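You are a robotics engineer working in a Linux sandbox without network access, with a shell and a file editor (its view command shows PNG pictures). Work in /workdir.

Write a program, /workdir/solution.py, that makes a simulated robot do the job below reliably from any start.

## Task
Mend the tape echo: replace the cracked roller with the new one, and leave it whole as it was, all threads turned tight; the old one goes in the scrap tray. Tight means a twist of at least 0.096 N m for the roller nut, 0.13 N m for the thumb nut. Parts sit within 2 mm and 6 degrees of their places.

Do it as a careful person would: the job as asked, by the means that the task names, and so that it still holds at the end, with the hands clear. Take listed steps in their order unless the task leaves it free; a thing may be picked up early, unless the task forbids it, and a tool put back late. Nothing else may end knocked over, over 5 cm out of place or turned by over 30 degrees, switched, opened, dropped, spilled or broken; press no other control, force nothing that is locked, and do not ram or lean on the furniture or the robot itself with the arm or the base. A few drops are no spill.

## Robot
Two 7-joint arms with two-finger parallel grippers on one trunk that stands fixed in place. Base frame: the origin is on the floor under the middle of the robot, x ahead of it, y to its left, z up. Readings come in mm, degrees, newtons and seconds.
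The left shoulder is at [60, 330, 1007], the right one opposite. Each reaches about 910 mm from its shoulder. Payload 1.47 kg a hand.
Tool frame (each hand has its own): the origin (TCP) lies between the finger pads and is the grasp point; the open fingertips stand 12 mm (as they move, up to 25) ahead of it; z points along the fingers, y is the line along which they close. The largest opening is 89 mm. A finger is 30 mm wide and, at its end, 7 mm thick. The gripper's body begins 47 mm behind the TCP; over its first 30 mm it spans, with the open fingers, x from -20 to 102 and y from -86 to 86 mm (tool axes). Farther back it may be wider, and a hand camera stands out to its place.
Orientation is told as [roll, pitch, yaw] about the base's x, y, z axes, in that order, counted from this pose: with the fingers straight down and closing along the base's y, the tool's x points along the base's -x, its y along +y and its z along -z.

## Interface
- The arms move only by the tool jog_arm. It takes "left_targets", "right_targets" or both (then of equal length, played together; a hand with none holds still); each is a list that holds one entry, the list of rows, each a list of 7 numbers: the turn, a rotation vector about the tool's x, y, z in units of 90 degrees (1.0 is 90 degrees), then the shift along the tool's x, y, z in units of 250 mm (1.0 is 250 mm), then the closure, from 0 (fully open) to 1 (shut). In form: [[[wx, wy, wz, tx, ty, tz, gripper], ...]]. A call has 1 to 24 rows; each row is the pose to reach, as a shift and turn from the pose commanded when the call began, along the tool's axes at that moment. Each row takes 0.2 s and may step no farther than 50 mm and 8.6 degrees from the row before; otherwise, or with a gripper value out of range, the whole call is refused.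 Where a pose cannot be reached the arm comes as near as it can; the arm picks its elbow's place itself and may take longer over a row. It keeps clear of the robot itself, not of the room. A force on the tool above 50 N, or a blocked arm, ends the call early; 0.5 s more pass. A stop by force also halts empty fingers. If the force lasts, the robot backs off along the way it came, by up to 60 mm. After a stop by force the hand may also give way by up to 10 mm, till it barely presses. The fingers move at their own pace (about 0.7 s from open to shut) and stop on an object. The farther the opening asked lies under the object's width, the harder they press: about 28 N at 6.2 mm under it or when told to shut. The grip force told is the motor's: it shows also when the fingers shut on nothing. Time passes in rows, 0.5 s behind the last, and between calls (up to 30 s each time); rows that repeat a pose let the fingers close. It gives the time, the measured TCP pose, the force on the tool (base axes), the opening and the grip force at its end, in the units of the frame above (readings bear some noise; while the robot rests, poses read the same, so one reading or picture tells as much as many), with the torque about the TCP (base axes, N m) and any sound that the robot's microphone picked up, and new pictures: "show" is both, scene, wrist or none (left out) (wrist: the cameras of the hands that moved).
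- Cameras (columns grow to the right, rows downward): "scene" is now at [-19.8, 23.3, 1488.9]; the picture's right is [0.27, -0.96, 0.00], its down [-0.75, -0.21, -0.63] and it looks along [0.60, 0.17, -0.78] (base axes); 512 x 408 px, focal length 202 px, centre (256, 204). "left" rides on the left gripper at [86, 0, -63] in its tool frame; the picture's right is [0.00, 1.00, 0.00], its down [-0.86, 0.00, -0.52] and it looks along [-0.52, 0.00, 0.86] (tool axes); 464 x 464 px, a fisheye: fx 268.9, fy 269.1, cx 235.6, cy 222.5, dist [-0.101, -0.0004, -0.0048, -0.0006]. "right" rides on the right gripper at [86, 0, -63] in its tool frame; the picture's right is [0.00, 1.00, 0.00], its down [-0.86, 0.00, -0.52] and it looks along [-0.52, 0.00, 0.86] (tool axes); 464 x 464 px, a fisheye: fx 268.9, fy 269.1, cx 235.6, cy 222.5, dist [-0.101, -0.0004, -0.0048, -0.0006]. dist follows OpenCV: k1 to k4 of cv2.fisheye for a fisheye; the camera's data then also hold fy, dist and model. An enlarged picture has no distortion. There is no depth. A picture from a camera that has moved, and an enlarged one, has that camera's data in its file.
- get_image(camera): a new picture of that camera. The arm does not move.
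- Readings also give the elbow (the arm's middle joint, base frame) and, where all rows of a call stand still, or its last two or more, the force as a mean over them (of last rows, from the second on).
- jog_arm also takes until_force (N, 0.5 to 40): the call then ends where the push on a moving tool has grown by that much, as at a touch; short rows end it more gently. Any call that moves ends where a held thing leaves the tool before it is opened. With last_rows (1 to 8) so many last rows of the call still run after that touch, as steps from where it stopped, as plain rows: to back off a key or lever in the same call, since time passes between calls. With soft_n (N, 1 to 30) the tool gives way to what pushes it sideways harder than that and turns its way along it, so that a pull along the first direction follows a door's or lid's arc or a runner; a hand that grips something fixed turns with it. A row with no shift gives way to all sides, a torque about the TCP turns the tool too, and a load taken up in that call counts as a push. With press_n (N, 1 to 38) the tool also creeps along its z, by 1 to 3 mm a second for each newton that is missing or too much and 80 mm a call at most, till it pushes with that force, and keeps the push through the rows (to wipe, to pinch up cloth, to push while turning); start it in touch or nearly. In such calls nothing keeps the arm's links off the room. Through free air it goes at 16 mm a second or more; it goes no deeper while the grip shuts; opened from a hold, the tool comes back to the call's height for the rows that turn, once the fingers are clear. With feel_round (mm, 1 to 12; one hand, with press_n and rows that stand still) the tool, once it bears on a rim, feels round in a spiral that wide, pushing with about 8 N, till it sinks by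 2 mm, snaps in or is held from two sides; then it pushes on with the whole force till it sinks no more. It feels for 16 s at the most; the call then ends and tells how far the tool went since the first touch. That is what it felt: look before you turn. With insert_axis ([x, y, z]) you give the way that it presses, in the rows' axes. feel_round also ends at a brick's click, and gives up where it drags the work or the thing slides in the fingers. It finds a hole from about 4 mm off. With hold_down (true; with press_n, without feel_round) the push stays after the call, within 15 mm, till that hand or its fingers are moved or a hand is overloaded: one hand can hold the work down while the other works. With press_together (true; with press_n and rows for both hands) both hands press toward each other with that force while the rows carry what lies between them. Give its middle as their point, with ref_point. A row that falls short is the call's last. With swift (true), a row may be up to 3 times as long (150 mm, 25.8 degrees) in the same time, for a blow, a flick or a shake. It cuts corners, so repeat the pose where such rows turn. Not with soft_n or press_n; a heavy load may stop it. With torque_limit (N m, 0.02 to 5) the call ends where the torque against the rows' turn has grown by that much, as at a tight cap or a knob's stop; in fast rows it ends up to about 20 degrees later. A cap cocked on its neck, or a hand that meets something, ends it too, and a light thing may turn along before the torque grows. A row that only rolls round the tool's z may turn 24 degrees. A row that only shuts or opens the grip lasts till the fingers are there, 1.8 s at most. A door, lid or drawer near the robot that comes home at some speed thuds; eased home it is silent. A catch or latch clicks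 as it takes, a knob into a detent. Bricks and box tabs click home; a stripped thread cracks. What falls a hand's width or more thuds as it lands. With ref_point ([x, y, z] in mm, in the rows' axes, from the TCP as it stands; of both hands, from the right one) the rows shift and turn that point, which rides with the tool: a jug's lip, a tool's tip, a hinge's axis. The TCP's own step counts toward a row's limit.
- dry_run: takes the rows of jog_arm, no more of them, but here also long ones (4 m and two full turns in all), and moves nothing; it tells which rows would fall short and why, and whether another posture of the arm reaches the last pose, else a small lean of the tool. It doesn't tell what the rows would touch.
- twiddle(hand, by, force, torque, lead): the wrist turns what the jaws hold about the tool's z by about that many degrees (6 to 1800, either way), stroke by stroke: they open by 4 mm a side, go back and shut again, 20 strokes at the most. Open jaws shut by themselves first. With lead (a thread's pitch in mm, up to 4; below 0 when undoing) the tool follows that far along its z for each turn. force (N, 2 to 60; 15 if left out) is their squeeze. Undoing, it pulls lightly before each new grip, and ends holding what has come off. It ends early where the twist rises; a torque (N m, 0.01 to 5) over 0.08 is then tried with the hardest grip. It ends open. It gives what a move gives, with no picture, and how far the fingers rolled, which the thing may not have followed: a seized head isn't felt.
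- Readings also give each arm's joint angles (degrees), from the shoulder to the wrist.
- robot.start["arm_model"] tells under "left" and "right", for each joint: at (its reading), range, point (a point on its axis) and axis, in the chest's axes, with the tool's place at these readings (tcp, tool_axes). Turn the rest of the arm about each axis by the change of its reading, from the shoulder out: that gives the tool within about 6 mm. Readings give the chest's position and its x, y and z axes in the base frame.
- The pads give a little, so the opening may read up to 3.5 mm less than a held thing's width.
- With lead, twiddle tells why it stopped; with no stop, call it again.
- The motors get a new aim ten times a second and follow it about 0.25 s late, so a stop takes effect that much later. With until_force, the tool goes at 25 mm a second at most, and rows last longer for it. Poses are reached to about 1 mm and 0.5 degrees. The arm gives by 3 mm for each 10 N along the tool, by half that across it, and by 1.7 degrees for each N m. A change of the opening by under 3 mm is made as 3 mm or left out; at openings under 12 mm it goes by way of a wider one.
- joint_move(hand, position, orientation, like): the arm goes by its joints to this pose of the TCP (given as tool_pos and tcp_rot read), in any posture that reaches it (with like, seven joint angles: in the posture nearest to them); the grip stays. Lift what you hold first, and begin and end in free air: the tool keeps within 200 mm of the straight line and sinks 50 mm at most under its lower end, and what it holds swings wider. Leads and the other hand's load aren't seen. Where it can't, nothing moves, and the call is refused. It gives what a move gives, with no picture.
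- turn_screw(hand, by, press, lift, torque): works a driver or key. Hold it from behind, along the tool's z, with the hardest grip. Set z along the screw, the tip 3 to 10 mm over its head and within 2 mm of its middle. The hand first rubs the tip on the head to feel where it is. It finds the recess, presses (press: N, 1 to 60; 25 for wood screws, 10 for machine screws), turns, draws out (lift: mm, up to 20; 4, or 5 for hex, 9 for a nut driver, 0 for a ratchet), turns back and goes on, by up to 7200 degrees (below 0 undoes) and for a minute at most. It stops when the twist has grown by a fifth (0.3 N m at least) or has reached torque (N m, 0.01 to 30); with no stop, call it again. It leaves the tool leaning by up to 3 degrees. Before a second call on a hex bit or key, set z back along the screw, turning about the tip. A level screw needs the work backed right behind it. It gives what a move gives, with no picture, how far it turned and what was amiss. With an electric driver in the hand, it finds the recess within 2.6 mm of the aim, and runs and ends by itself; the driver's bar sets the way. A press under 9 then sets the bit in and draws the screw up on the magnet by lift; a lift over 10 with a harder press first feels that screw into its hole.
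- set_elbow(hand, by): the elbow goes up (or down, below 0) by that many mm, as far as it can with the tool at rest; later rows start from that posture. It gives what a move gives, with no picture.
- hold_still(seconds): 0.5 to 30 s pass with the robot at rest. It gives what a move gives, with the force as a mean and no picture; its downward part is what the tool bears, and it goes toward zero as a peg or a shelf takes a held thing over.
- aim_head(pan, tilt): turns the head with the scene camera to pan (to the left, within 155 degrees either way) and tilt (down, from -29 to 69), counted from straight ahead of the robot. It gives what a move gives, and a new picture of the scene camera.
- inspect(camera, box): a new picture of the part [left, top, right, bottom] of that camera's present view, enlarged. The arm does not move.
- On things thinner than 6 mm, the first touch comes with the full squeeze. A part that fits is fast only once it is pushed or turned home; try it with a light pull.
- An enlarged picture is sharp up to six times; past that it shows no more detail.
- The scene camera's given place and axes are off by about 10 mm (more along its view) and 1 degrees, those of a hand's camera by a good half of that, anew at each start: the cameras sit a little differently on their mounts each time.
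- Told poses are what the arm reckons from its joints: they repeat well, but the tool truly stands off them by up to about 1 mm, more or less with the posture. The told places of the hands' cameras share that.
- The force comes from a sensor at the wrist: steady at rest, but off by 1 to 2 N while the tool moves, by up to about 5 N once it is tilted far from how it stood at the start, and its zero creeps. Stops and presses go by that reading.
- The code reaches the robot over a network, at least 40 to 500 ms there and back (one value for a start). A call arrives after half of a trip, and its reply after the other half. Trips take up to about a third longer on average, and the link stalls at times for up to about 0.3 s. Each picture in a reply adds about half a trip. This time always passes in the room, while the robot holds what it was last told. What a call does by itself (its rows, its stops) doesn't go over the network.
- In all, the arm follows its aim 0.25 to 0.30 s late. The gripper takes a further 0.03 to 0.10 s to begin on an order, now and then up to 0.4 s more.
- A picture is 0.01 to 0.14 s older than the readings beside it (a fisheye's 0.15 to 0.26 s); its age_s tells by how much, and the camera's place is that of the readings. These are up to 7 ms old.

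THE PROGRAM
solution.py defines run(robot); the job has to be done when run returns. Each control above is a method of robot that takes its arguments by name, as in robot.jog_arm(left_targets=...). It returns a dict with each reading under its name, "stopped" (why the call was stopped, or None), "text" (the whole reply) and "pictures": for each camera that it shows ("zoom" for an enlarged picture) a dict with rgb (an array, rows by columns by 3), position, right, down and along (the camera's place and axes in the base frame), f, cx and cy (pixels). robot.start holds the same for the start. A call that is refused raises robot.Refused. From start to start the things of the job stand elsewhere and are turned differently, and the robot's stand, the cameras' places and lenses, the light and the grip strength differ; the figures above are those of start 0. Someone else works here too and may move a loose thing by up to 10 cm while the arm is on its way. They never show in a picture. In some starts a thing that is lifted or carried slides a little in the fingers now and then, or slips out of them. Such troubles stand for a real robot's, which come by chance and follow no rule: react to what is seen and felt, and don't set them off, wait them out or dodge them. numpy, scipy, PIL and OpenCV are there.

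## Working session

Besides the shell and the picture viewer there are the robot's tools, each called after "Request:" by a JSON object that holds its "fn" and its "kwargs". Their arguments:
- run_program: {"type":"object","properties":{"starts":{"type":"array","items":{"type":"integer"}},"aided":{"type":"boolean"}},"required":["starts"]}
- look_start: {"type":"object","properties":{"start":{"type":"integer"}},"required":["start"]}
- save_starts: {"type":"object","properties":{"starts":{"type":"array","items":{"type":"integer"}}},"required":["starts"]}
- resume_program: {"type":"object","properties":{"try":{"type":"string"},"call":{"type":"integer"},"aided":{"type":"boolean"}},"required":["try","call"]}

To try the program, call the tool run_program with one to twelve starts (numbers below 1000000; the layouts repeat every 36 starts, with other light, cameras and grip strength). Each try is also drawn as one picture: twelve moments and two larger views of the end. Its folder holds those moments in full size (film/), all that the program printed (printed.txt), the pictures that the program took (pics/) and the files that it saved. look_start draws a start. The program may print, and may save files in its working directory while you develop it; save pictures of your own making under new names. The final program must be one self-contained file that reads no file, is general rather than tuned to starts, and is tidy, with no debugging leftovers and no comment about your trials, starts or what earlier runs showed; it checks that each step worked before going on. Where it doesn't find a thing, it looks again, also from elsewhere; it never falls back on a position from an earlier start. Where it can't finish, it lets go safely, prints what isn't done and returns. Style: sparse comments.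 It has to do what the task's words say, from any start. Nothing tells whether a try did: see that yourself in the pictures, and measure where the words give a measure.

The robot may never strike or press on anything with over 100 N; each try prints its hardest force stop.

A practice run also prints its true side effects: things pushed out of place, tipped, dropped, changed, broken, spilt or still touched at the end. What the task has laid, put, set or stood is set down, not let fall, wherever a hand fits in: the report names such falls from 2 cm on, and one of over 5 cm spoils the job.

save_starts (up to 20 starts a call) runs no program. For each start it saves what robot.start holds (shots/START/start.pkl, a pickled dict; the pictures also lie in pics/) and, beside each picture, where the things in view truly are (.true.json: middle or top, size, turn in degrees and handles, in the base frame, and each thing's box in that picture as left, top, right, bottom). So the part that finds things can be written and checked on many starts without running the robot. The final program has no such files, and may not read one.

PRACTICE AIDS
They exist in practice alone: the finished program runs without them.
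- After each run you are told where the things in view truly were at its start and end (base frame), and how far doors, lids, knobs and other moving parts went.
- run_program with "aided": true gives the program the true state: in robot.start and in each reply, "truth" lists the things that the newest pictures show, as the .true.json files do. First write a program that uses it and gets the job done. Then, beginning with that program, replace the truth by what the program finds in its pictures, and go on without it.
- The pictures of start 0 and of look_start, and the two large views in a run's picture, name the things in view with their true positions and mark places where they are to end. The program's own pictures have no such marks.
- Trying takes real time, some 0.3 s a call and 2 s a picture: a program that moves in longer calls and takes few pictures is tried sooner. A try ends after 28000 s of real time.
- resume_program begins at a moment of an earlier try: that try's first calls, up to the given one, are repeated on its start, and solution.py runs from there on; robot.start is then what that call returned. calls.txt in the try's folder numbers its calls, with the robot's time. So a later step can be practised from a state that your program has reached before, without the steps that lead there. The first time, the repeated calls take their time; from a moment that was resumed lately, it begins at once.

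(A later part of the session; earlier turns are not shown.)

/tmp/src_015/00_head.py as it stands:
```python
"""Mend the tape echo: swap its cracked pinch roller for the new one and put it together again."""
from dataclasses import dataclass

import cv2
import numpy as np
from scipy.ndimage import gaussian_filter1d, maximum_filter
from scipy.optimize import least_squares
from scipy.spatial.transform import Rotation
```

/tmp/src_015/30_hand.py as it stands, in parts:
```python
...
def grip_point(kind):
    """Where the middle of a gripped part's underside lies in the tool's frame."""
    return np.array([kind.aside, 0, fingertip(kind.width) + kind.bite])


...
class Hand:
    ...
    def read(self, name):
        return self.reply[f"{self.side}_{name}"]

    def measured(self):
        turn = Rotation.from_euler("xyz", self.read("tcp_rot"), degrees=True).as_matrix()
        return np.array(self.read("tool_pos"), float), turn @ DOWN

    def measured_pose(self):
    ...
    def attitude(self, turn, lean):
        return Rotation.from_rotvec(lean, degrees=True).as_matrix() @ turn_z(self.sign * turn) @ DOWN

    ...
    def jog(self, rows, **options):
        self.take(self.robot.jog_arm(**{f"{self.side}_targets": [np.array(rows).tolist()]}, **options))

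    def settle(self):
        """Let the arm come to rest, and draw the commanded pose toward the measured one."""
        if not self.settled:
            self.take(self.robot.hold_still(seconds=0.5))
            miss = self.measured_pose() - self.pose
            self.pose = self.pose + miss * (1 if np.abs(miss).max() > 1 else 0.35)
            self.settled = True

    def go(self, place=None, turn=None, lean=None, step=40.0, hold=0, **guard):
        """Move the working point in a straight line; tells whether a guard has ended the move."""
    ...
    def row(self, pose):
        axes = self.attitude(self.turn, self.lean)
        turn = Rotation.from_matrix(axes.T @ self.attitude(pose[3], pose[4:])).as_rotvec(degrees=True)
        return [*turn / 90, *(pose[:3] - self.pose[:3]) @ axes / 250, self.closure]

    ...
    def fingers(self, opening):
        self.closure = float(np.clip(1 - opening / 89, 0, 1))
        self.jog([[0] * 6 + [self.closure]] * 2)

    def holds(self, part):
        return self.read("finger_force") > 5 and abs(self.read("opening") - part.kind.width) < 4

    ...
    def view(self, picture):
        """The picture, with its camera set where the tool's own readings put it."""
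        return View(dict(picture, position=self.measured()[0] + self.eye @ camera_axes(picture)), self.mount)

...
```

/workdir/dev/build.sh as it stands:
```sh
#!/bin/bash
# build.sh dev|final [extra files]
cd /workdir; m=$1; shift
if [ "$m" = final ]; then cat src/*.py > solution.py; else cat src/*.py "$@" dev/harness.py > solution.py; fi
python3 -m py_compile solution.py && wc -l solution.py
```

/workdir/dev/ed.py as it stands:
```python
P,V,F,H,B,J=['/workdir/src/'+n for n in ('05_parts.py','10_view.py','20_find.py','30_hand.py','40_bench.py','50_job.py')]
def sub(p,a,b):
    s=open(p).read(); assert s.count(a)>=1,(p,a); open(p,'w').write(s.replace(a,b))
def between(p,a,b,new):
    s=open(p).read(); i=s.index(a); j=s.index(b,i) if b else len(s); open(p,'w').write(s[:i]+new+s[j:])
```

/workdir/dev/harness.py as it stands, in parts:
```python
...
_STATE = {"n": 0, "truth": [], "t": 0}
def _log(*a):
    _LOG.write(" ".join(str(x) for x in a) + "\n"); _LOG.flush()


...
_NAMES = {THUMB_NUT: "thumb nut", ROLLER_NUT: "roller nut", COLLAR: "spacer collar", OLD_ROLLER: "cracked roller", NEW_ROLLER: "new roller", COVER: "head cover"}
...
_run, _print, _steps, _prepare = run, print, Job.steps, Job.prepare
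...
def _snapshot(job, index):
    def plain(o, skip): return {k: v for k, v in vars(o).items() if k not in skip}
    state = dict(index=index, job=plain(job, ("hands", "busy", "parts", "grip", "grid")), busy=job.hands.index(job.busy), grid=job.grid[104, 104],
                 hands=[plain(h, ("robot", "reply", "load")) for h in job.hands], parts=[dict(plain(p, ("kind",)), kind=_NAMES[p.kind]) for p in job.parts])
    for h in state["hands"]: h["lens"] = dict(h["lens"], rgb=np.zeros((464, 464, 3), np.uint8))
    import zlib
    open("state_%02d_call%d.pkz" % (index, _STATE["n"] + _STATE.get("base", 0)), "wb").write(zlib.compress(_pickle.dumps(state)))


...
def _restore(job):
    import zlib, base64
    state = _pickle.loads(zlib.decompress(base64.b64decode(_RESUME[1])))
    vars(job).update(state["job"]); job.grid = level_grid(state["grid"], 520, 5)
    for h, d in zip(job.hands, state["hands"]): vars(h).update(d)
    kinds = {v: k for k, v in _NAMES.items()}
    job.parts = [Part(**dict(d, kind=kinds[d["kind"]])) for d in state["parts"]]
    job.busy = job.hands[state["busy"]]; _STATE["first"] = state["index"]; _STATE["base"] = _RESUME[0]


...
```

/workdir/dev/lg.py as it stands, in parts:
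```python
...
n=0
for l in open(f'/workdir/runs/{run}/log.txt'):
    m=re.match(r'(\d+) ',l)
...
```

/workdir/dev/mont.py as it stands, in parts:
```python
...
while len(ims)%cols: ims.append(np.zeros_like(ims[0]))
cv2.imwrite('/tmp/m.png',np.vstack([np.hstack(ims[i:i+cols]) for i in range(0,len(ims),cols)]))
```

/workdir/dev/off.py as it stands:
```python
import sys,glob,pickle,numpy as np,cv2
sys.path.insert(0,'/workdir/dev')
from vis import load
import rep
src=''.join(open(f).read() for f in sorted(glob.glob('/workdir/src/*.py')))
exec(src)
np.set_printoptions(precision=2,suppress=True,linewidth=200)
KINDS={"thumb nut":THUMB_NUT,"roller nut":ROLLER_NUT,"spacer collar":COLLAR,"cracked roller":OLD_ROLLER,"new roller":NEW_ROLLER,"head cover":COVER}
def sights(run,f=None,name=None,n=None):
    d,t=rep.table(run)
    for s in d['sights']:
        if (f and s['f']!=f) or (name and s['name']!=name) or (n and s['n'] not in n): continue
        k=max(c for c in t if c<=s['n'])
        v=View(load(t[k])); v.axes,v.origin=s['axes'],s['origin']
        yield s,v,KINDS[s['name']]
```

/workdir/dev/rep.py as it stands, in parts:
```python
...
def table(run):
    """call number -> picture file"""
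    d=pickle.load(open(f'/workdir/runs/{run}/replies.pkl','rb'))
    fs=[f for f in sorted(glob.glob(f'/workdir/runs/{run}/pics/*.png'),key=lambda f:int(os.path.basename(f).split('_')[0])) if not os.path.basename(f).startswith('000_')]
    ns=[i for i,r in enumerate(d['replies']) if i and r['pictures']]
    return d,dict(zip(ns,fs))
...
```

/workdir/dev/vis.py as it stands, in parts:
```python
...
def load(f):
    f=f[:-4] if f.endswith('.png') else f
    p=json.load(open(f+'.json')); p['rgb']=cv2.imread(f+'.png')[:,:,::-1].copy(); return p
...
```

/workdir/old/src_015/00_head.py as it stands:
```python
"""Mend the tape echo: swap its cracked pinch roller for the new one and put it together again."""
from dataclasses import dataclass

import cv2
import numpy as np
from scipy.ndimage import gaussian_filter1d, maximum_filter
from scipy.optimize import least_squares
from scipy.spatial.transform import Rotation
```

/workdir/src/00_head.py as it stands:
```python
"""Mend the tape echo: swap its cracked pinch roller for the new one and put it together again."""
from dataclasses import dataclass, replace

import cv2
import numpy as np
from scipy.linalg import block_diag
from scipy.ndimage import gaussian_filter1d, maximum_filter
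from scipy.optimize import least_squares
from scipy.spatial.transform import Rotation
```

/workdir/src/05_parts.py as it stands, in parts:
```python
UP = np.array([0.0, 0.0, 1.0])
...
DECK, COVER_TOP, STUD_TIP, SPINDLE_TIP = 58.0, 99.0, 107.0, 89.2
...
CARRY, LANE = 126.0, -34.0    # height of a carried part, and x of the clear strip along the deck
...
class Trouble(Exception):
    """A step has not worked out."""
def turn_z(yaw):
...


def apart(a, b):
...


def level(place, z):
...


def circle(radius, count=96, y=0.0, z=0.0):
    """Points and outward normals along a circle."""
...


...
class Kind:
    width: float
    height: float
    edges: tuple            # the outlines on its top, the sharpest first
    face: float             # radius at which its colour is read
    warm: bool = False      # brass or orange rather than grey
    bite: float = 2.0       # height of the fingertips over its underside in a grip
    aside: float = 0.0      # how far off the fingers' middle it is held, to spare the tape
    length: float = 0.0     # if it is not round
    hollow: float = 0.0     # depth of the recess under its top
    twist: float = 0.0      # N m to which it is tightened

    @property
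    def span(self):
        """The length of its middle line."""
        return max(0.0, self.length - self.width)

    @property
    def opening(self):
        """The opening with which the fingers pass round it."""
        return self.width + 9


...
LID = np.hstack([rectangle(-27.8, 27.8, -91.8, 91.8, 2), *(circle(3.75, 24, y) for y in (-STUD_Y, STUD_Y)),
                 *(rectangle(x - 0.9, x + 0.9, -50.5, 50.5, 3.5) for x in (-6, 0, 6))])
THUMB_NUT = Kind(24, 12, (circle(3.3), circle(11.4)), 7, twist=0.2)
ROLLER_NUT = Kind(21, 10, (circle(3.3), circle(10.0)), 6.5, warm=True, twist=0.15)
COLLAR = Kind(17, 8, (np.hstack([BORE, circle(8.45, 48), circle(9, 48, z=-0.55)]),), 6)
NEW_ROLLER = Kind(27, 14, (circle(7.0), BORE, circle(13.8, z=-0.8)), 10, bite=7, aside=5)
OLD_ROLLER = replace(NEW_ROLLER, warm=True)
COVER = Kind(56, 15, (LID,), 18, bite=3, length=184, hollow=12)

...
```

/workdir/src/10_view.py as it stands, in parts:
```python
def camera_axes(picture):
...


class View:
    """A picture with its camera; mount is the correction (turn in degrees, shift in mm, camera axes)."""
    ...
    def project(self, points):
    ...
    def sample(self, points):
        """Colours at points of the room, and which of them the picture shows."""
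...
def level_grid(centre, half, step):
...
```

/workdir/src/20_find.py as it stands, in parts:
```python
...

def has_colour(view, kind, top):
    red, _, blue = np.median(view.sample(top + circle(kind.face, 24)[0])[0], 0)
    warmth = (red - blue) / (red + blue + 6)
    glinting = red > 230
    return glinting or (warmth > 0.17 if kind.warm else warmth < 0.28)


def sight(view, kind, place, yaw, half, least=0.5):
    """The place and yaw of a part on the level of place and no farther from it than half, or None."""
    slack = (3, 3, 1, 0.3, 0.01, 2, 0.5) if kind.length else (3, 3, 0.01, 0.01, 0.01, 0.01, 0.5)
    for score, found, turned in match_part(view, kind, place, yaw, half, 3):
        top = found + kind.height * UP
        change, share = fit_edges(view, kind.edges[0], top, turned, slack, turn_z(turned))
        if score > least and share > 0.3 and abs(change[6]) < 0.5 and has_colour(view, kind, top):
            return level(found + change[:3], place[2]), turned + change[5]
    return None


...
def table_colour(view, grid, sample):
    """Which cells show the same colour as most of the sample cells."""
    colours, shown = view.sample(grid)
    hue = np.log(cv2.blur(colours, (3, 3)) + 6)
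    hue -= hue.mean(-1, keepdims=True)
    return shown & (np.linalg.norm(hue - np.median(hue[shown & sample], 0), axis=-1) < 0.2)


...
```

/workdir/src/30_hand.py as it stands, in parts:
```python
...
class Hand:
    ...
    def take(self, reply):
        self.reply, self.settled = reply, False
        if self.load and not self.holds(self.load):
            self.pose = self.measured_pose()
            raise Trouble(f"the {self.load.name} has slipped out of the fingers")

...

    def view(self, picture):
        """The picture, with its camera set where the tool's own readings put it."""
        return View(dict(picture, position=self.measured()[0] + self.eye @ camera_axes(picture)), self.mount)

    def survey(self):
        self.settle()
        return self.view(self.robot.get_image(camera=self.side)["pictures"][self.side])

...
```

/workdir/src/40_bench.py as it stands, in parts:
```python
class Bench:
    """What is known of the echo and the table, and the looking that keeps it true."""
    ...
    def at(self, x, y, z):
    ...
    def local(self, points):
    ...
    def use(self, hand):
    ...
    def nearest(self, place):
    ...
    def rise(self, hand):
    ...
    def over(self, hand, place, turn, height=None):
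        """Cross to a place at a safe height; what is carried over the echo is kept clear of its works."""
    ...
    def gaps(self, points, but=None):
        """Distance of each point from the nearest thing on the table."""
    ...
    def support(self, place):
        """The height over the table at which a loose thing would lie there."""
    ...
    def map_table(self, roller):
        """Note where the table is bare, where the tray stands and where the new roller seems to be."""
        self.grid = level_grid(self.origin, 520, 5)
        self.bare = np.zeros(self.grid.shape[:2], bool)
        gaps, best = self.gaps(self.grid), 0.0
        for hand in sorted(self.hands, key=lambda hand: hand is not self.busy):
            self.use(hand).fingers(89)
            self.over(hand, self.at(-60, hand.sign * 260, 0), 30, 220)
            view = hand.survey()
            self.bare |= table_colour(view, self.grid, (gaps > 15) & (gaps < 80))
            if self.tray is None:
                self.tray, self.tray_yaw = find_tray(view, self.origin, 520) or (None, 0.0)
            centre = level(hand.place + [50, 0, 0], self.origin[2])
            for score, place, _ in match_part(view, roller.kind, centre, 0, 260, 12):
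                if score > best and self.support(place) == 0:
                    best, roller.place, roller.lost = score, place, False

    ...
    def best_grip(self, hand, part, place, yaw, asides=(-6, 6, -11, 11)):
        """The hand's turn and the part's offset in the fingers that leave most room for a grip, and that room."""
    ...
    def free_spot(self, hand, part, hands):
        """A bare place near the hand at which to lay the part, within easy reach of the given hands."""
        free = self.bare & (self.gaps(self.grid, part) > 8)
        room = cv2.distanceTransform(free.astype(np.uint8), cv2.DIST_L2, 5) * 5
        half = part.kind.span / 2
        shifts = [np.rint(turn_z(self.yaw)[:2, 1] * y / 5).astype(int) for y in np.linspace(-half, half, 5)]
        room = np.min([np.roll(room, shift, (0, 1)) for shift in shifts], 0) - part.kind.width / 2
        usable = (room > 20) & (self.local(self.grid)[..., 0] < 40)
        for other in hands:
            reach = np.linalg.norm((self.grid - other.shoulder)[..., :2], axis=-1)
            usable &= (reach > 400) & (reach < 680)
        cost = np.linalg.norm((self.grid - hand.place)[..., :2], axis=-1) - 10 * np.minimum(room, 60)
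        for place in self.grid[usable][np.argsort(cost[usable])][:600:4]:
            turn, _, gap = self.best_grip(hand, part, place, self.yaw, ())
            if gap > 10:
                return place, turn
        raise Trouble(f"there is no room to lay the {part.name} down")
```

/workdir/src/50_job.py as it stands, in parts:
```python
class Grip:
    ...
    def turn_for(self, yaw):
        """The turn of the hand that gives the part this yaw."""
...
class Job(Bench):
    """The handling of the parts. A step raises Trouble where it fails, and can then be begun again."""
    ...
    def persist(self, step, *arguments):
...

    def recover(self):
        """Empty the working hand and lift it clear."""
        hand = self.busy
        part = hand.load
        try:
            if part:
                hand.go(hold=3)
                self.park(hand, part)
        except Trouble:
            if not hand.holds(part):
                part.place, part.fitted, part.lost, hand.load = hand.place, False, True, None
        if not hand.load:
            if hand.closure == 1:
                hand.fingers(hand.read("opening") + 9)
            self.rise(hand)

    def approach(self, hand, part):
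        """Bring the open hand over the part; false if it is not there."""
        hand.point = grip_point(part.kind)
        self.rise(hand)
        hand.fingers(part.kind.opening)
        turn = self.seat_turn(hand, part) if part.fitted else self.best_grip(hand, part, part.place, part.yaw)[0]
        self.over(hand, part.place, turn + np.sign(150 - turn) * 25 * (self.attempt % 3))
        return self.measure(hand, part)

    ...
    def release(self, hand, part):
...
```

```bash
cd /workdir; python3 - <<'EOF'
exec(open('/workdir/dev/ed.py').read())
# colour: rollers only
sub(P,'''    face: float             # radius at which its colour is read
    warm: bool = False      # brass or orange rather than grey
''','''    warmth: tuple = (-1, 1)  # how much more red than blue its face may be
''')
sub(P,'circle(11.4)), 7, twist','circle(11.4)), twist')
sub(P,'circle(10.0)), 6.5, warm=True, twist','circle(10.0)), twist')
sub(P,'z=-0.55)]),), 6)','z=-0.55)]),))')
sub(P,'z=-0.8)), 10, bite','z=-0.8)), warmth=(-1, 0.38), bite')
sub(P,'replace(NEW_ROLLER, warm=True)','replace(NEW_ROLLER, warmth=(0.1, 1))')
sub(P,'(LID,), 18, bite','(LID,), bite')
between(F,'def has_colour','def sight','''def has_colour(view, kind, top):
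    red, _, blue = np.median(view.sample(top + circle(0.37 * kind.width, 24)[0])[0], 0)
    return kind.warmth[0] < (red - blue) / (red + blue + 6) < kind.warmth[1]


''')
sub(F,'abs(change[6]) < 0.5','abs(change[6]) < 0.8')
sub(F,'''    return shown & (np.linalg.norm(hue - np.median(hue[shown & sample], 0), axis=-1) < 0.2)
''','''    usual = np.median(hue[shown & sample], 0)
    return shown & (np.linalg.norm(hue - usual, axis=-1) < 0.08 + 0.3 * np.linalg.norm(usual))
''')
sub(B,'level_grid(self.origin, 520, 5)','level_grid(self.origin, 620, 5)')
sub(B,'''        gaps, best = self.gaps(self.grid), 0.0
''','''        x, y, _ = np.moveaxis(self.local(self.grid), -1, 0)
        best = 0.0
''')
sub(B,'(gaps > 15) & (gaps < 80))','(np.abs(x) < 100) & (np.abs(y - hand.sign * 300) < 130))')
between(B,"        usable = (room > 20)","        raise Trouble(f\"there is no room",'''        local = self.local(self.grid)
        usable = (local[..., 0] < 40) & (np.abs(local[..., 1]) < 470)
        for other in hands:
            reach = np.linalg.norm((self.grid - other.shoulder)[..., :2], axis=-1)
            usable &= (reach > 400) & (reach < 680)
        cost = np.linalg.norm((self.grid - hand.place)[..., :2], axis=-1) - 10 * np.minimum(room, 60)
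        for margin in (20, 6):
            spots = usable & (room > margin)
            for place in self.grid[spots][np.argsort(cost[spots])][:600:4]:
                turn, _, gap = self.best_grip(hand, part, place, self.yaw, ())
                if gap > margin / 2:
                    return place, turn
''')
# plain picture for wide things
between(H,"    def survey(self)","",'''    def snap(self, box=None):
        if box is None:
            return dict(self.robot.get_image(camera=self.side)["pictures"][self.side], box=None)
        return dict(self.robot.inspect(camera=self.side, box=box)["pictures"]["zoom"], box=box)

    def survey(self, box=None):
        """A picture, with its camera set where the tool's own readings put it."""
        self.settle()
        picture = self.snap(box)
        return View(dict(picture, position=self.measured()[0] + self.eye @ camera_axes(picture)), self.mount)

    def look(self, centre, half, length=0.0, yaw=0.0):
        """The sharpest picture of what lies within half of a point, or of a line of that length through it."""
        self.settle()
        (tcp, axes), (lens_tcp, lens_axes), lens = self.measured(), self.lens_pose, View(self.lens, self.mount)
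        points = centre + np.vstack([circle(half, 12, y)[0] for y in (-length / 2, length / 2)]) @ turn_z(yaw).T
        points = lens_tcp + (points - tcp) @ axes @ lens_axes.T
        ends = np.array(lens.rgb.shape[1::-1])
        pixels = np.clip(lens.project(points), 0, ends)
        size = int(max(np.ptp(pixels, axis=0).max(), 78))
        if size > 270:
            return self.survey()
        left, top = np.clip((pixels.min(0) + pixels.max(0) - size) / 2, 0, ends - size).astype(int).tolist()
        return self.survey([left, top, left + size, top + size])

    def look_again(self, view):
        """The same picture anew, as if the hand had not moved since."""
        return View(dict(view.picture, rgb=self.snap(view.picture["box"])["rgb"]), self.mount)
''')
between(H,"    def view(self, picture)","    def snap","")
between(H,"        if self.load and not self.holds(self.load):","    def jog",'''        part = self.load
        if part and not self.holds(part):
            self.load, self.pose = None, self.measured_pose()
            part.place, part.fitted, part.lost = self.place, False, True
            raise Trouble(f"the {part.name} has slipped out of the fingers")

''')
between(J,"    def recover(self)","    def approach",'''    def recover(self):
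        """Empty the working hand and lift it clear."""
        hand = self.busy
        for lay_down in (self.park, self.park, self.let_go):
            if hand.load:
                with suppress(Trouble):
                    hand.go(hold=3)
                    lay_down(hand, hand.load)
        if hand.load:
            raise Trouble(f"the {hand.load.name} cannot be laid down")
        if hand.closure == 1:
            hand.fingers(hand.read("opening") + 9)
        self.rise(hand)

    def let_go(self, hand, part):
        """For want of a better place, lower the part onto the deck."""
        self.over(hand, self.at(LANE, 0, DECK), self.grip.turn_for(self.yaw) if part.kind.length else hand.turn)
        hand.go(self.at(LANE, 0, DECK - 10), step=2.5, until_force=4)
        part.place, part.yaw, part.fitted, part.lost = hand.actual, self.yaw, False, True
        self.release(hand, part)

''')
sub('/workdir/src/00_head.py','from dataclasses','from contextlib import suppress\nfrom dataclasses')
sub('/workdir/dev/harness.py','job.grid[104, 104]','job.grid[124, 124]')
sub('/workdir/dev/harness.py','level_grid(state["grid"], 520, 5)','level_grid(state["grid"], 620, 5)')
EOF
grep -n "def view\|\.view(" src/*.py; cat > /tmp/b.py <<'EOF'
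exec(open('/workdir/dev/off.py').read())
import zlib,re
ims=[]
for r in sorted(glob.glob('/workdir/runs/01[56]*')):
    run=r.split('/')[-1]; d,t=rep.table(run)
    st=pickle.loads(zlib.decompress(open(sorted(glob.glob(r+'/state_00*'))[0],'rb').read())); o=st['job']['origin']
    g=level_grid(o,620,5); x,y,_=np.moveaxis(g-o,-1,0); b=np.zeros(x.shape,bool)
    for l in open(r+'/log.txt'):
        m=re.match(r'(\d+) .*map_table/survey get_image (\w+)',l)
        if not m: continue
        v=View(load(t[int(m.group(1))]),st['hands'][m.group(2)=='right']['mount']); sg=1 if m.group(2)=='left' else -1
        b|=table_colour(v,g,(abs(x)<100)&(abs(y-sg*300)<130))
    im=cv2.cvtColor((b*255).astype(np.uint8),cv2.COLOR_GRAY2BGR)[60:190][::-1,::-1].copy()
    cv2.putText(im,run[2:],(2,125),0,0.4,(0,200,0),1); ims.append(im)
ims+=[ims[0]*0]*2
cv2.imwrite('/tmp/m.png',np.vstack([np.hstack(ims[i:i+4]) for i in range(0,24,4)]))
EOF
python3 /tmp/b.py
```

```text
(no output)
```

View /tmp/m.png

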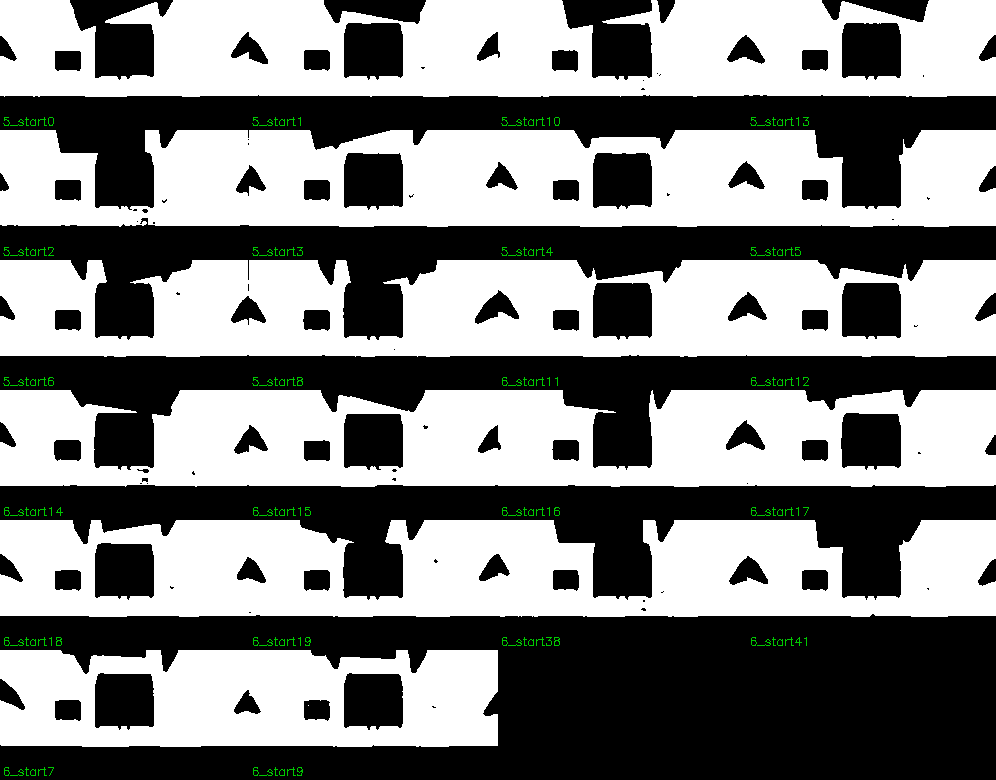

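```bash
cd /workdir; cat > dev/drops.py <<'EOF'

_MAX_TROUBLES = 40
import pickle
_DROPS = []
_measure0 = Bench.measure
def _measure(job, hand, part, half=14):
    view = _measure0(job, hand, part, half)
    if view and part.kind.length and view.picture["box"] is None and not hand.load:
        zoom = hand.survey([70, 0, 390, 320]); seen = _sight0(zoom, part.kind, part.place, part.yaw, 4)
        _log("ZOOMDIFF", seen and ((seen[0] - part.place) @ hand.measured()[1], seen[1] - part.yaw))
    return view
Bench.measure = _measure
_sight0 = sight

def _truth(job, hand, part, near):
    names = _NAMES[part.kind]
    others = [p for p in job.parts if p is not part and p.kind is part.kind]
    ts = [t for t in _STATE["truth"] if t["name"] == names and all(apart(t["centre"], o.place) > 8 for o in others)]
    return min(ts, key=lambda t: apart(t["centre"], near)) if ts else None

def _drop_test(job, part, rng):
    for k in range(3):
        hand = job.persist(job.pick, part)
        s, u = hand.sign, rng.random()
        if part.kind.length:
            at, way = (((LANE, s * rng.uniform(130, 240)), (0, rng.choice([-1, 1]))) if u < 0.65 else ((rng.uniform(-30, 0), rng.uniform(-10, 10)), (rng.choice([-1, 1]), 0)))
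        elif u < 0.6: at, way = (LANE, s * rng.uniform(138, 160)), (0, rng.choice([-1, 1]))
        elif u < 0.75: at, way = (rng.uniform(-72, -50), s * rng.uniform(0, 120)), (rng.choice([-1, 1]), 0)
        else: at, way = (rng.uniform(-20, 0), s * 75 if "thumb" in part.name else -25), (rng.choice([-1, 1]), 0)
        place, way = job.at(*at, 134), np.array([*way, 0.0])
        speed = 30 if way[1] else 12
        job.over(hand, place - 1.5 * speed * way, job.grip.turn_for(job.yaw) if part.kind.length else hand.turn, 134)
        rows = []
        for i in (1, 2, 3):
            if i == 2: hand.closure = 1 - part.kind.opening / 89
            rows.append(hand.row(hand.pose + np.r_[i * speed * way, 0, 0, 0]))
        hand.load, part.lost = None, True
        hand.jog(rows); hand.pose = hand.measured_pose()
        hand.fingers(89)
        job.over(hand, [min(place[0] + 30, job.origin[0] + 40), place[1]], 30, 200)
        view = hand.look(level(place, job.origin[2] + job.support(place)), 125 + part.kind.length / 2)
        rec = dict(name=_NAMES[part.kind], drop=place, views=[(_STATE["n"], view.axes, view.origin)], origin=job.origin, tray=job.tray, parts=[(p.name, p.place) for p in job.parts if not p.lost])
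        hand.survey(); t = _truth(job, hand, part, place)
        if t is None:
            hand.robot.get_image(camera="scene"); t = _truth(job, hand, part, place)
        rec["truth"] = t; _DROPS.append(rec)
        _print("DROP", part.name, np.round(at), way[:2], "->", t and (np.round(job.local(np.array(t["centre"]))), t["tilt"], t["yaw"]))
        if t is None or t["centre"][2] < 700: return
        c = np.array(t["centre"])
        if min(t["tilt"], 180 - t["tilt"]) < 4 and abs(c[2] - part.kind.height / 2 - job.origin[2] - job.support(c)) < 2 and not (part.kind.length and t["tilt"] > 90):
            part.place, part.lost = level(c, job.origin[2] + job.support(c)), False
            part.yaw = (t["yaw"] + 180) % 180 - 90 if part.kind.length else 0
            if job.best_grip(hand, part, part.place, part.yaw)[2] < 1: _print("HEMMED"); return
            continue
        hand = job.use(job.nearest(c)); hand.fingers(89); hand.point = grip_point(part.kind)
        for turn in (30, 120, 210, 290):
            job.over(hand, c + hand.attitude(turn, np.zeros(3)) @ [50, 0, 0], turn, max(140, job.local(c)[2] + 70 + part.kind.length / 3))
            view = hand.look(c, 45 + part.kind.length / 2)
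            rec["views"].append((_STATE["n"], view.axes, view.origin))
        rec["truth"] = _truth(job, hand, part, c)
        part.place, part.lost = c - part.kind.height / 2 * UP, False
        return
    job.persist(job.take_off, part)

_steps0 = Job.steps
def _steps_drop(job):
    rng = np.random.default_rng(int(abs(job.parts[-1].place[0] * 1000)))
    def test(part):
        try: _drop_test(job, part, rng)
        except Trouble as t: _print("gave up", t); job.recover()
        pickle.dump(_DROPS, open("drops.pkl", "wb"))
    p = job.parts
    return _steps0(job)[:5] + [("old", job.take_off, p[5])] + [("drop", test, p[i]) for i in (4, 3, 0, 1, 5, 6, 2)]
Job.steps = _steps_drop
EOF
dev/build.sh dev dev/drops.py
```

```text
1396 solution.py
```

Request:
{"fn": "run_program", "kwargs": {"starts": [36,37,38,39,40,42,44,46,49,54], "aided": true}}

```text
start 36: the program ran to its end; ended at 1006 s after 270 calls; force stops 0; side effects: echo collar is still touched; picture: runs/017_start36/film.png
truly, at the start (base frame, mm): new roller middle [567.0, -128.0, 747.0], turned 37.0 degrees; head cover middle [640.0, 80.0, 831.0], turned -90.0 degrees; thumb nut middle [640.0, 155.0, 845.0], turned -90.0 degrees; thumb nut middle [640.0, 5.0, 845.0], turned -90.0 degrees; echo scrap top [655.0, 360.0, 744.0], turned -90.0 degrees; tape echo middle [679.0, 80.0, 793.0], turned -90.0 degrees
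truly, at the end (base frame, mm): new roller middle [567.0, -128.0, 747.0], turned 37.0 degrees; spacer collar middle [607.0, 270.0, 877.0], turned 130.0 degrees; head cover middle [555.0, 545.0, 747.0], turned -90.0 degrees; thumb nut middle [530.0, -11.0, 746.0], turned 88.0 degrees; cracked roller middle [535.0, -70.0, 747.0], turned 100.0 degrees; echo scrap top [655.0, 360.0, 744.0], turned -90.0 degrees; scrap tray middle [655.0, 360.0, 752.0], turned -90.0 degrees; tape echo middle [680.0, 80.0, 793.0], turned -90.0 degrees; leaflet middle [977.0, 134.0, 873.0], turned -70.0 degrees
#270 t1006 Traceback (most recent call last):
  File "solution.py", line 1389, in run
    _run(proxy)
    ~~~~^^^^^^^
  File "solution.py", line 1135, in run
    job.persist(step, part)
    ~~~~~~~~~~~^^^^^^^^^^^^
  File "solution.py", line 878, in persist
    return step(*arguments)
  File "solution.py", line 1348, in f
    return step(part)
  File "solution.py", line 1214, in test
    try: _drop_test(job, part, rng)
         ~~~~~~~~~~^^^^^^^^^^^^^^^^
  File "solution.py", line 1181, in _drop_test
    rows.append(hand.row(hand.pose + np.r_[i * speed * way, 0, 0, 0]))
                         ~~~~~~~~~~^~~~~~~~~~~~~~~~~~~~~~~~~~~~~~~~~
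ValueError: operands could not be broadcast together with shapes (7,) (6,) 

calls 270 sim 1006.1 real 1530

start 37: the program ran to its end; ended at 944 s after 272 calls; force stops 0; side effects: echo collar is still touched; picture: runs/017_start37/film.png
truly, at the start (base frame, mm): new roller middle [634.0, -318.0, 747.0], turned -104.0 degrees; head cover middle [640.0, -70.0, 831.0], turned -90.0 degrees; thumb nut middle [640.0, 5.0, 845.0], turned -90.0 degrees; thumb nut middle [640.0, -145.0, 845.0], turned -90.0 degrees; echo scrap top [655.0, 210.0, 744.0], turned -90.0 degrees; scrap tray middle [655.0, 210.0, 752.0], turned -90.0 degrees; tape echo middle [679.0, -70.0, 793.0], turned -90.0 degrees
truly, at the end (base frame, mm): new roller middle [634.0, -318.0, 747.0], turned -104.0 degrees; spacer collar middle [605.0, -95.0, 877.0], turned 90.0 degrees; head cover middle [576.0, -479.0, 747.0], turned -90.0 degrees; roller nut middle [677.0, -394.0, 745.0], turned -148.0 degrees; thumb nut middle [544.0, 134.0, 746.0], turned 75.0 degrees; thumb nut middle [550.0, -291.0, 746.0], turned 16.0 degrees; cracked roller middle [525.0, 15.0, 747.0], turned 80.0 degrees; echo scrap top [655.0, 210.0, 744.0], turned -90.0 degrees; tape echo middle [679.0, -70.0, 793.0], turned -90.0 degrees; scrap tray middle [655.0, 210.0, 752.0], turned -90.0 degrees; leaflet middle [976.0, -106.0, 873.0], turned -100.0 degrees
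#272 t944 Traceback (most recent call last):
  File "solution.py", line 1389, in run
    _run(proxy)
    ~~~~^^^^^^^
  File "solution.py", line 1135, in run
    job.persist(step, part)
    ~~~~~~~~~~~^^^^^^^^^^^^
  File "solution.py", line 878, in persist
    return step(*arguments)
  File "solution.py", line 1348, in f
    return step(part)
  File "solution.py", line 1214, in test
    try: _drop_test(job, part, rng)
         ~~~~~~~~~~^^^^^^^^^^^^^^^^
  File "solution.py", line 1181, in _drop_test
    rows.append(hand.row(hand.pose + np.r_[i * speed * way, 0, 0, 0]))
                         ~~~~~~~~~~^~~~~~~~~~~~~~~~~~~~~~~~~~~~~~~~~
ValueError: operands could not be broadcast together with shapes (7,) (6,) 

calls 272 sim 943.8 real 1500

start 38: the program ran to its end; ended at 1006 s after 274 calls; force stops 0; side effects: echo collar is still touched; picture: runs/017_start38/film.png
truly, at the start (base frame, mm): new roller middle [614.0, -218.0, 747.0], turned -166.0 degrees; head cover middle [640.0, -20.0, 831.0], turned -90.0 degrees; thumb nut middle [640.0, 55.0, 845.0], turned -90.0 degrees; thumb nut middle [640.0, -95.0, 845.0], turned -90.0 degrees; echo scrap top [655.0, 260.0, 744.0], turned -90.0 degrees; tape echo middle [679.0, -20.0, 793.0], turned -90.0 degrees; scrap tray middle [655.0, 260.0, 752.0], turned -90.0 degrees
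truly, at the end (base frame, mm): new roller middle [614.0, -218.0, 747.0], turned -166.0 degrees; spacer collar middle [610.0, -45.0, 878.0], turned 90.0 degrees; head cover middle [577.0, -414.0, 747.0], turned -90.0 degrees; roller nut middle [682.0, -384.0, 745.0], turned -148.0 degrees; thumb nut middle [544.0, 184.0, 746.0], turned 86.0 degrees; thumb nut middle [675.0, -295.0, 746.0], turned -102.0 degrees; cracked roller middle [531.0, 70.0, 747.0], turned 80.0 degrees; echo scrap top [655.0, 260.0, 744.0], turned -90.0 degrees; tape echo middle [679.0, -20.0, 793.0], turned -90.0 degrees; scrap tray middle [655.0, 260.0, 752.0], turned -90.0 degrees; leaflet middle [947.0, 88.0, 873.0], turned -90.0 degrees
#274 t1005 Traceback (most recent call last):
  File "solution.py", line 1389, in run
    _run(proxy)
    ~~~~^^^^^^^
  File "solution.py", line 1135, in run
    job.persist(step, part)
    ~~~~~~~~~~~^^^^^^^^^^^^
  File "solution.py", line 878, in persist
    return step(*arguments)
  File "solution.py", line 1348, in f
    return step(part)
  File "solution.py", line 1214, in test
    try: _drop_test(job, part, rng)
         ~~~~~~~~~~^^^^^^^^^^^^^^^^
  File "solution.py", line 1181, in _drop_test
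    rows.append(hand.row(hand.pose + np.r_[i * speed * way, 0, 0, 0]))
                         ~~~~~~~~~~^~~~~~~~~~~~~~~~~~~~~~~~~~~~~~~~~
ValueError: operands could not be broadcast together with shapes (7,) (6,) 

calls 274 sim 1005.4 real 1523

start 39: the program ran to its end; ended at 933 s after 272 calls; force stops 0; side effects: echo collar is still touched; picture: runs/017_start39/film.png
truly, at the start (base frame, mm): new roller middle [640.0, -259.0, 747.0], turned -54.0 degrees; head cover middle [640.0, -70.0, 831.0], turned -90.0 degrees; thumb nut middle [640.0, 5.0, 845.0], turned -90.0 degrees; thumb nut middle [640.0, -145.0, 845.0], turned -90.0 degrees; echo scrap top [655.0, 210.0, 744.0], turned -90.0 degrees; scrap tray middle [655.0, 210.0, 752.0], turned -90.0 degrees
truly, at the end (base frame, mm): new roller middle [640.0, -259.0, 747.0], turned -54.0 degrees; spacer collar middle [606.0, 117.0, 878.0], turned 80.0 degrees; head cover middle [676.0, -431.0, 747.0], turned -90.0 degrees; roller nut middle [571.0, -400.0, 745.0], turned -149.0 degrees; thumb nut middle [545.0, 134.0, 746.0], turned 73.0 degrees; thumb nut middle [556.0, -310.0, 746.0], turned 42.0 degrees; cracked roller middle [566.0, -491.0, 747.0], turned 50.0 degrees; echo scrap top [655.0, 210.0, 744.0], turned -90.0 degrees; scrap tray middle [655.0, 210.0, 752.0], turned -90.0 degrees; tape echo middle [679.0, -70.0, 793.0], turned -90.0 degrees; leaflet middle [1011.0, 40.0, 873.0], turned -76.0 degrees
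#272 t933 Traceback (most recent call last):
  File "solution.py", line 1389, in run
    _run(proxy)
    ~~~~^^^^^^^
  File "solution.py", line 1135, in run
    job.persist(step, part)
    ~~~~~~~~~~~^^^^^^^^^^^^
  File "solution.py", line 878, in persist
    return step(*arguments)
  File "solution.py", line 1348, in f
    return step(part)
  File "solution.py", line 1214, in test
    try: _drop_test(job, part, rng)
         ~~~~~~~~~~^^^^^^^^^^^^^^^^
  File "solution.py", line 1181, in _drop_test
    rows.append(hand.row(hand.pose + np.r_[i * speed * way, 0, 0, 0]))
                         ~~~~~~~~~~^~~~~~~~~~~~~~~~~~~~~~~~~~~~~~~~~
ValueError: operands could not be broadcast together with shapes (7,) (6,) 

calls 272 sim 933.0 real 1459

start 40: the program ran to its end; ended at 935 s after 275 calls; force stops 0; side effects: echo collar is still touched; picture: runs/017_start40/film.png
truly, at the start (base frame, mm): new roller middle [648.0, -199.0, 747.0], turned -9.0 degrees; head cover middle [640.0, 30.0, 831.0], turned -90.0 degrees; thumb nut middle [640.0, 105.0, 845.0], turned -90.0 degrees; thumb nut middle [640.0, -45.0, 845.0], turned -90.0 degrees; echo scrap top [655.0, 310.0, 744.0], turned -90.0 degrees; tape echo middle [679.0, 30.0, 793.0], turned -90.0 degrees; scrap tray middle [655.0, 310.0, 752.0], turned -90.0 degrees
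truly, at the end (base frame, mm): new roller middle [648.0, -199.0, 747.0], turned -9.0 degrees; spacer collar middle [616.0, 4.0, 877.0], turned 130.0 degrees; head cover middle [560.0, 500.0, 747.0], turned -90.0 degrees; roller nut middle [524.0, 114.0, 745.0], turned 62.0 degrees; thumb nut middle [545.0, 235.0, 746.0], turned 86.0 degrees; thumb nut middle [560.0, -195.0, 746.0], turned 33.0 degrees; cracked roller middle [670.0, 456.0, 747.0], turned 130.0 degrees; echo scrap top [655.0, 310.0, 744.0], turned -90.0 degrees; tape echo middle [680.0, 30.0, 793.0], turned -90.0 degrees; scrap tray middle [655.0, 310.0, 752.0], turned -90.0 degrees; leaflet middle [1023.0, 9.0, 873.0], turned -91.0 degrees
#275 t935 Traceback (most recent call last):
  File "solution.py", line 1389, in run
    _run(proxy)
    ~~~~^^^^^^^
  File "solution.py", line 1135, in run
    job.persist(step, part)
    ~~~~~~~~~~~^^^^^^^^^^^^
  File "solution.py", line 878, in persist
    return step(*arguments)
  File "solution.py", line 1348, in f
    return step(part)
  File "solution.py", line 1214, in test
    try: _drop_test(job, part, rng)
         ~~~~~~~~~~^^^^^^^^^^^^^^^^
  File "solution.py", line 1181, in _drop_test
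    rows.append(hand.row(hand.pose + np.r_[i * speed * way, 0, 0, 0]))
                         ~~~~~~~~~~^~~~~~~~~~~~~~~~~~~~~~~~~~~~~~~~~
ValueError: operands could not be broadcast together with shapes (7,) (6,) 

calls 275 sim 935.1 real 1491

start 42: the program ran to its end; ended at 958 s after 271 calls; force stops 0; side effects: echo collar is still touched; picture: runs/017_start42/film.png
truly, at the start (base frame, mm): new roller middle [800.0, -291.0, 747.0], turned -176.0 degrees; head cover middle [640.0, -20.0, 831.0], turned -90.0 degrees; thumb nut middle [640.0, 55.0, 845.0], turned -90.0 degrees; thumb nut middle [640.0, -95.0, 845.0], turned -90.0 degrees; echo scrap top [655.0, 260.0, 744.0], turned -90.0 degrees; scrap tray middle [655.0, 260.0, 752.0], turned -90.0 degrees; tape echo middle [679.0, -20.0, 793.0], turned -90.0 degrees
truly, at the end (base frame, mm): new roller middle [800.0, -291.0, 747.0], turned -176.0 degrees; spacer collar middle [607.0, -135.0, 878.0], turned 50.0 degrees; head cover middle [576.0, -405.0, 747.0], turned -90.0 degrees; roller nut middle [555.0, -241.0, 745.0], turned 2.0 degrees; thumb nut middle [545.0, 184.0, 746.0], turned 80.0 degrees; thumb nut middle [640.0, -250.0, 746.0], turned 20.0 degrees; cracked roller middle [525.0, 65.0, 747.0], turned 80.0 degrees; echo scrap top [655.0, 260.0, 744.0], turned -90.0 degrees; tape echo middle [679.0, -20.0, 793.0], turned -90.0 degrees; scrap tray middle [655.0, 260.0, 752.0], turned -90.0 degrees; leaflet middle [972.0, -123.0, 873.0], turned -77.0 degrees
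#271 t958 Traceback (most recent call last):
  File "solution.py", line 1389, in run
    _run(proxy)
    ~~~~^^^^^^^
  File "solution.py", line 1135, in run
    job.persist(step, part)
    ~~~~~~~~~~~^^^^^^^^^^^^
  File "solution.py", line 878, in persist
    return step(*arguments)
  File "solution.py", line 1348, in f
    return step(part)
  File "solution.py", line 1214, in test
    try: _drop_test(job, part, rng)
         ~~~~~~~~~~^^^^^^^^^^^^^^^^
  File "solution.py", line 1181, in _drop_test
    rows.append(hand.row(hand.pose + np.r_[i * speed * way, 0, 0, 0]))
                         ~~~~~~~~~~^~~~~~~~~~~~~~~~~~~~~~~~~~~~~~~~~
ValueError: operands could not be broadcast together with shapes (7,) (6,) 

calls 271 sim 958.2 real 1472

start 44: the program ran to its end; ended at 944 s after 271 calls; force stops 0; side effects: echo collar is still touched; picture: runs/017_start44/film.png
truly, at the start (base frame, mm): new roller middle [571.0, -97.0, 747.0], turned -32.0 degrees; head cover middle [690.0, 80.0, 831.0], turned -90.0 degrees; thumb nut middle [690.0, 155.0, 845.0], turned -90.0 degrees; thumb nut middle [690.0, 5.0, 845.0], turned -90.0 degrees; echo scrap top [705.0, 360.0, 744.0], turned -90.0 degrees
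truly, at the end (base frame, mm): new roller middle [571.0, -97.0, 747.0], turned -32.0 degrees; spacer collar middle [657.0, 190.0, 877.0], turned 120.0 degrees; head cover middle [610.0, 545.0, 747.0], turned -90.0 degrees; cracked roller middle [575.0, 55.0, 747.0], turned 90.0 degrees; echo scrap top [705.0, 360.0, 744.0], turned -90.0 degrees; tape echo middle [729.0, 80.0, 793.0], turned -90.0 degrees; scrap tray middle [705.0, 360.0, 752.0], turned -90.0 degrees; leaflet middle [1011.0, -2.0, 873.0], turned -78.0 degrees
#271 t944 Traceback (most recent call last):
  File "solution.py", line 1389, in run
    _run(proxy)
    ~~~~^^^^^^^
  File "solution.py", line 1135, in run
    job.persist(step, part)
    ~~~~~~~~~~~^^^^^^^^^^^^
  File "solution.py", line 878, in persist
    return step(*arguments)
  File "solution.py", line 1348, in f
    return step(part)
  File "solution.py", line 1214, in test
    try: _drop_test(job, part, rng)
         ~~~~~~~~~~^^^^^^^^^^^^^^^^
  File "solution.py", line 1181, in _drop_test
    rows.append(hand.row(hand.pose + np.r_[i * speed * way, 0, 0, 0]))
                         ~~~~~~~~~~^~~~~~~~~~~~~~~~~~~~~~~~~~~~~~~~~
ValueError: operands could not be broadcast together with shapes (7,) (6,) 

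calls 271 sim 944.0 real 1499

start 46: the program ran to its end; ended at 946 s after 273 calls; force stops 0; side effects: echo collar is still touched; picture: runs/017_start46/film.png
truly, at the start (base frame, mm): new roller middle [650.0, -259.0, 747.0], turned -112.0 degrees; head cover middle [690.0, -70.0, 831.0], turned -90.0 degrees; thumb nut middle [690.0, 5.0, 845.0], turned -90.0 degrees; thumb nut middle [690.0, -145.0, 845.0], turned -90.0 degrees; cracked roller middle [690.0, -95.0, 807.0], turned -90.0 degrees; echo scrap top [705.0, 210.0, 744.0], turned -90.0 degrees; scrap tray middle [705.0, 210.0, 752.0], turned -90.0 degrees
truly, at the end (base frame, mm): new roller middle [650.0, -259.0, 747.0], turned -112.0 degrees; spacer collar middle [606.0, -106.0, 877.0], turned 90.0 degrees; head cover middle [625.0, -430.0, 747.0], turned -90.0 degrees; roller nut middle [726.0, -395.0, 745.0], turned 32.0 degrees; thumb nut middle [591.0, 135.0, 746.0], turned 85.0 degrees; thumb nut middle [730.0, -314.0, 746.0], turned 48.0 degrees; cracked roller middle [575.0, 15.0, 747.0], turned 80.0 degrees; echo scrap top [705.0, 210.0, 744.0], turned -90.0 degrees; tape echo middle [729.0, -70.0, 793.0], turned -90.0 degrees; scrap tray middle [705.0, 210.0, 752.0], turned -90.0 degrees; leaflet middle [1011.0, 4.0, 873.0], turned -79.0 degrees
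#273 t946 Traceback (most recent call last):
  File "solution.py", line 1389, in run
    _run(proxy)
    ~~~~^^^^^^^
  File "solution.py", line 1135, in run
    job.persist(step, part)
    ~~~~~~~~~~~^^^^^^^^^^^^
  File "solution.py", line 878, in persist
    return step(*arguments)
  File "solution.py", line 1348, in f
    return step(part)
  File "solution.py", line 1214, in test
    try: _drop_test(job, part, rng)
         ~~~~~~~~~~^^^^^^^^^^^^^^^^
  File "solution.py", line 1181, in _drop_test
    rows.append(hand.row(hand.pose + np.r_[i * speed * way, 0, 0, 0]))
                         ~~~~~~~~~~^~~~~~~~~~~~~~~~~~~~~~~~~~~~~~~~~
ValueError: operands could not be broadcast together with shapes (7,) (6,) 

calls 273 sim 945.8 real 1460

start 49: the program ran to its end; ended at 945 s after 286 calls; force stops 0; side effects: echo collar is still touched; picture: runs/017_start49/film.png
truly, at the start (base frame, mm): new roller middle [641.0, -235.0, 747.0], turned 68.0 degrees; head cover middle [690.0, 30.0, 831.0], turned -90.0 degrees; thumb nut middle [690.0, 105.0, 845.0], turned -90.0 degrees; thumb nut middle [690.0, -45.0, 845.0], turned -90.0 degrees; cracked roller middle [690.0, 5.0, 807.0], turned -90.0 degrees; echo scrap top [705.0, 310.0, 744.0], turned -90.0 degrees
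truly, at the end (base frame, mm): new roller middle [641.0, -235.0, 747.0], turned 68.0 degrees; spacer collar middle [691.0, 5.0, 879.0], turned 80.0 degrees; head cover middle [610.0, 500.0, 747.0], turned -90.0 degrees; roller nut middle [580.0, -60.0, 745.0], turned 82.0 degrees; thumb nut middle [595.0, 235.0, 746.0], turned 90.0 degrees; thumb nut middle [726.0, -194.0, 746.0], turned -14.0 degrees; echo scrap top [705.0, 310.0, 744.0], turned -90.0 degrees; tape echo middle [730.0, 30.0, 793.0], turned -90.0 degrees; scrap tray middle [705.0, 310.0, 752.0], turned -90.0 degrees; leaflet middle [1051.0, -47.0, 873.0], turned -105.0 degrees
#147 t578 Trouble: the right thumb nut has slipped out of the fingers.
#286 t945 Traceback (most recent call last):
  File "solution.py", line 1389, in run
    _run(proxy)
    ~~~~^^^^^^^
  File "solution.py", line 1135, in run
    job.persist(step, part)
    ~~~~~~~~~~~^^^^^^^^^^^^
  File "solution.py", line 878, in persist
    return step(*arguments)
  File "solution.py", line 1348, in f
    return step(part)
  File "solution.py", line 1214, in test
    try: _drop_test(job, part, rng)
         ~~~~~~~~~~^^^^^^^^^^^^^^^^
  File "solution.py", line 1181, in _drop_test
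    rows.append(hand.row(hand.pose + np.r_[i * speed * way, 0, 0, 0]))
                         ~~~~~~~~~~^~~~~~~~~~~~~~~~~~~~~~~~~~~~~~~~~
ValueError: operands could not be broadcast together with shapes (7,) (6,) 

calls 286 sim 945.2 real 1536

start 54: the program ran to its end; ended at 937 s after 269 calls; force stops 0; side effects: echo collar is still touched; picture: runs/017_start54/film.png
truly, at the start (base frame, mm): new roller middle [683.0, -259.0, 747.0], turned -152.0 degrees; head cover middle [690.0, -20.0, 831.0], turned -90.0 degrees; thumb nut middle [690.0, 55.0, 845.0], turned -90.0 degrees; thumb nut middle [690.0, -95.0, 845.0], turned -90.0 degrees; echo scrap top [705.0, 260.0, 744.0], turned -90.0 degrees
truly, at the end (base frame, mm): new roller middle [683.0, -259.0, 747.0], turned -152.0 degrees; spacer collar middle [693.0, -46.0, 876.0], turned 50.0 degrees; head cover middle [626.0, -486.0, 747.0], turned -90.0 degrees; roller nut middle [595.0, -231.0, 745.0], turned 72.0 degrees; thumb nut middle [594.0, 185.0, 746.0], turned 86.0 degrees; thumb nut middle [605.0, -316.0, 746.0], turned -133.0 degrees; cracked roller middle [580.0, -110.0, 747.0], turned 100.0 degrees; echo scrap top [705.0, 260.0, 744.0], turned -90.0 degrees; tape echo middle [729.0, -20.0, 793.0], turned -90.0 degrees; scrap tray middle [705.0, 260.0, 752.0], turned -90.0 degrees; leaflet middle [1081.0, -107.0, 873.0], turned -81.0 degrees
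#269 t937 Traceback (most recent call last):
  File "solution.py", line 1389, in run
    _run(proxy)
    ~~~~^^^^^^^
  File "solution.py", line 1135, in run
    job.persist(step, part)
    ~~~~~~~~~~~^^^^^^^^^^^^
  File "solution.py", line 878, in persist
    return step(*arguments)
  File "solution.py", line 1348, in f
    return step(part)
  File "solution.py", line 1214, in test
    try: _drop_test(job, part, rng)
         ~~~~~~~~~~^^^^^^^^^^^^^^^^
  File "solution.py", line 1181, in _drop_test
    rows.append(hand.row(hand.pose + np.r_[i * speed * way, 0, 0, 0]))
                         ~~~~~~~~~~^~~~~~~~~~~~~~~~~~~~~~~~~~~~~~~~~
ValueError: operands could not be broadcast together with shapes (7,) (6,) 

calls 269 sim 936.7 real 1445
```

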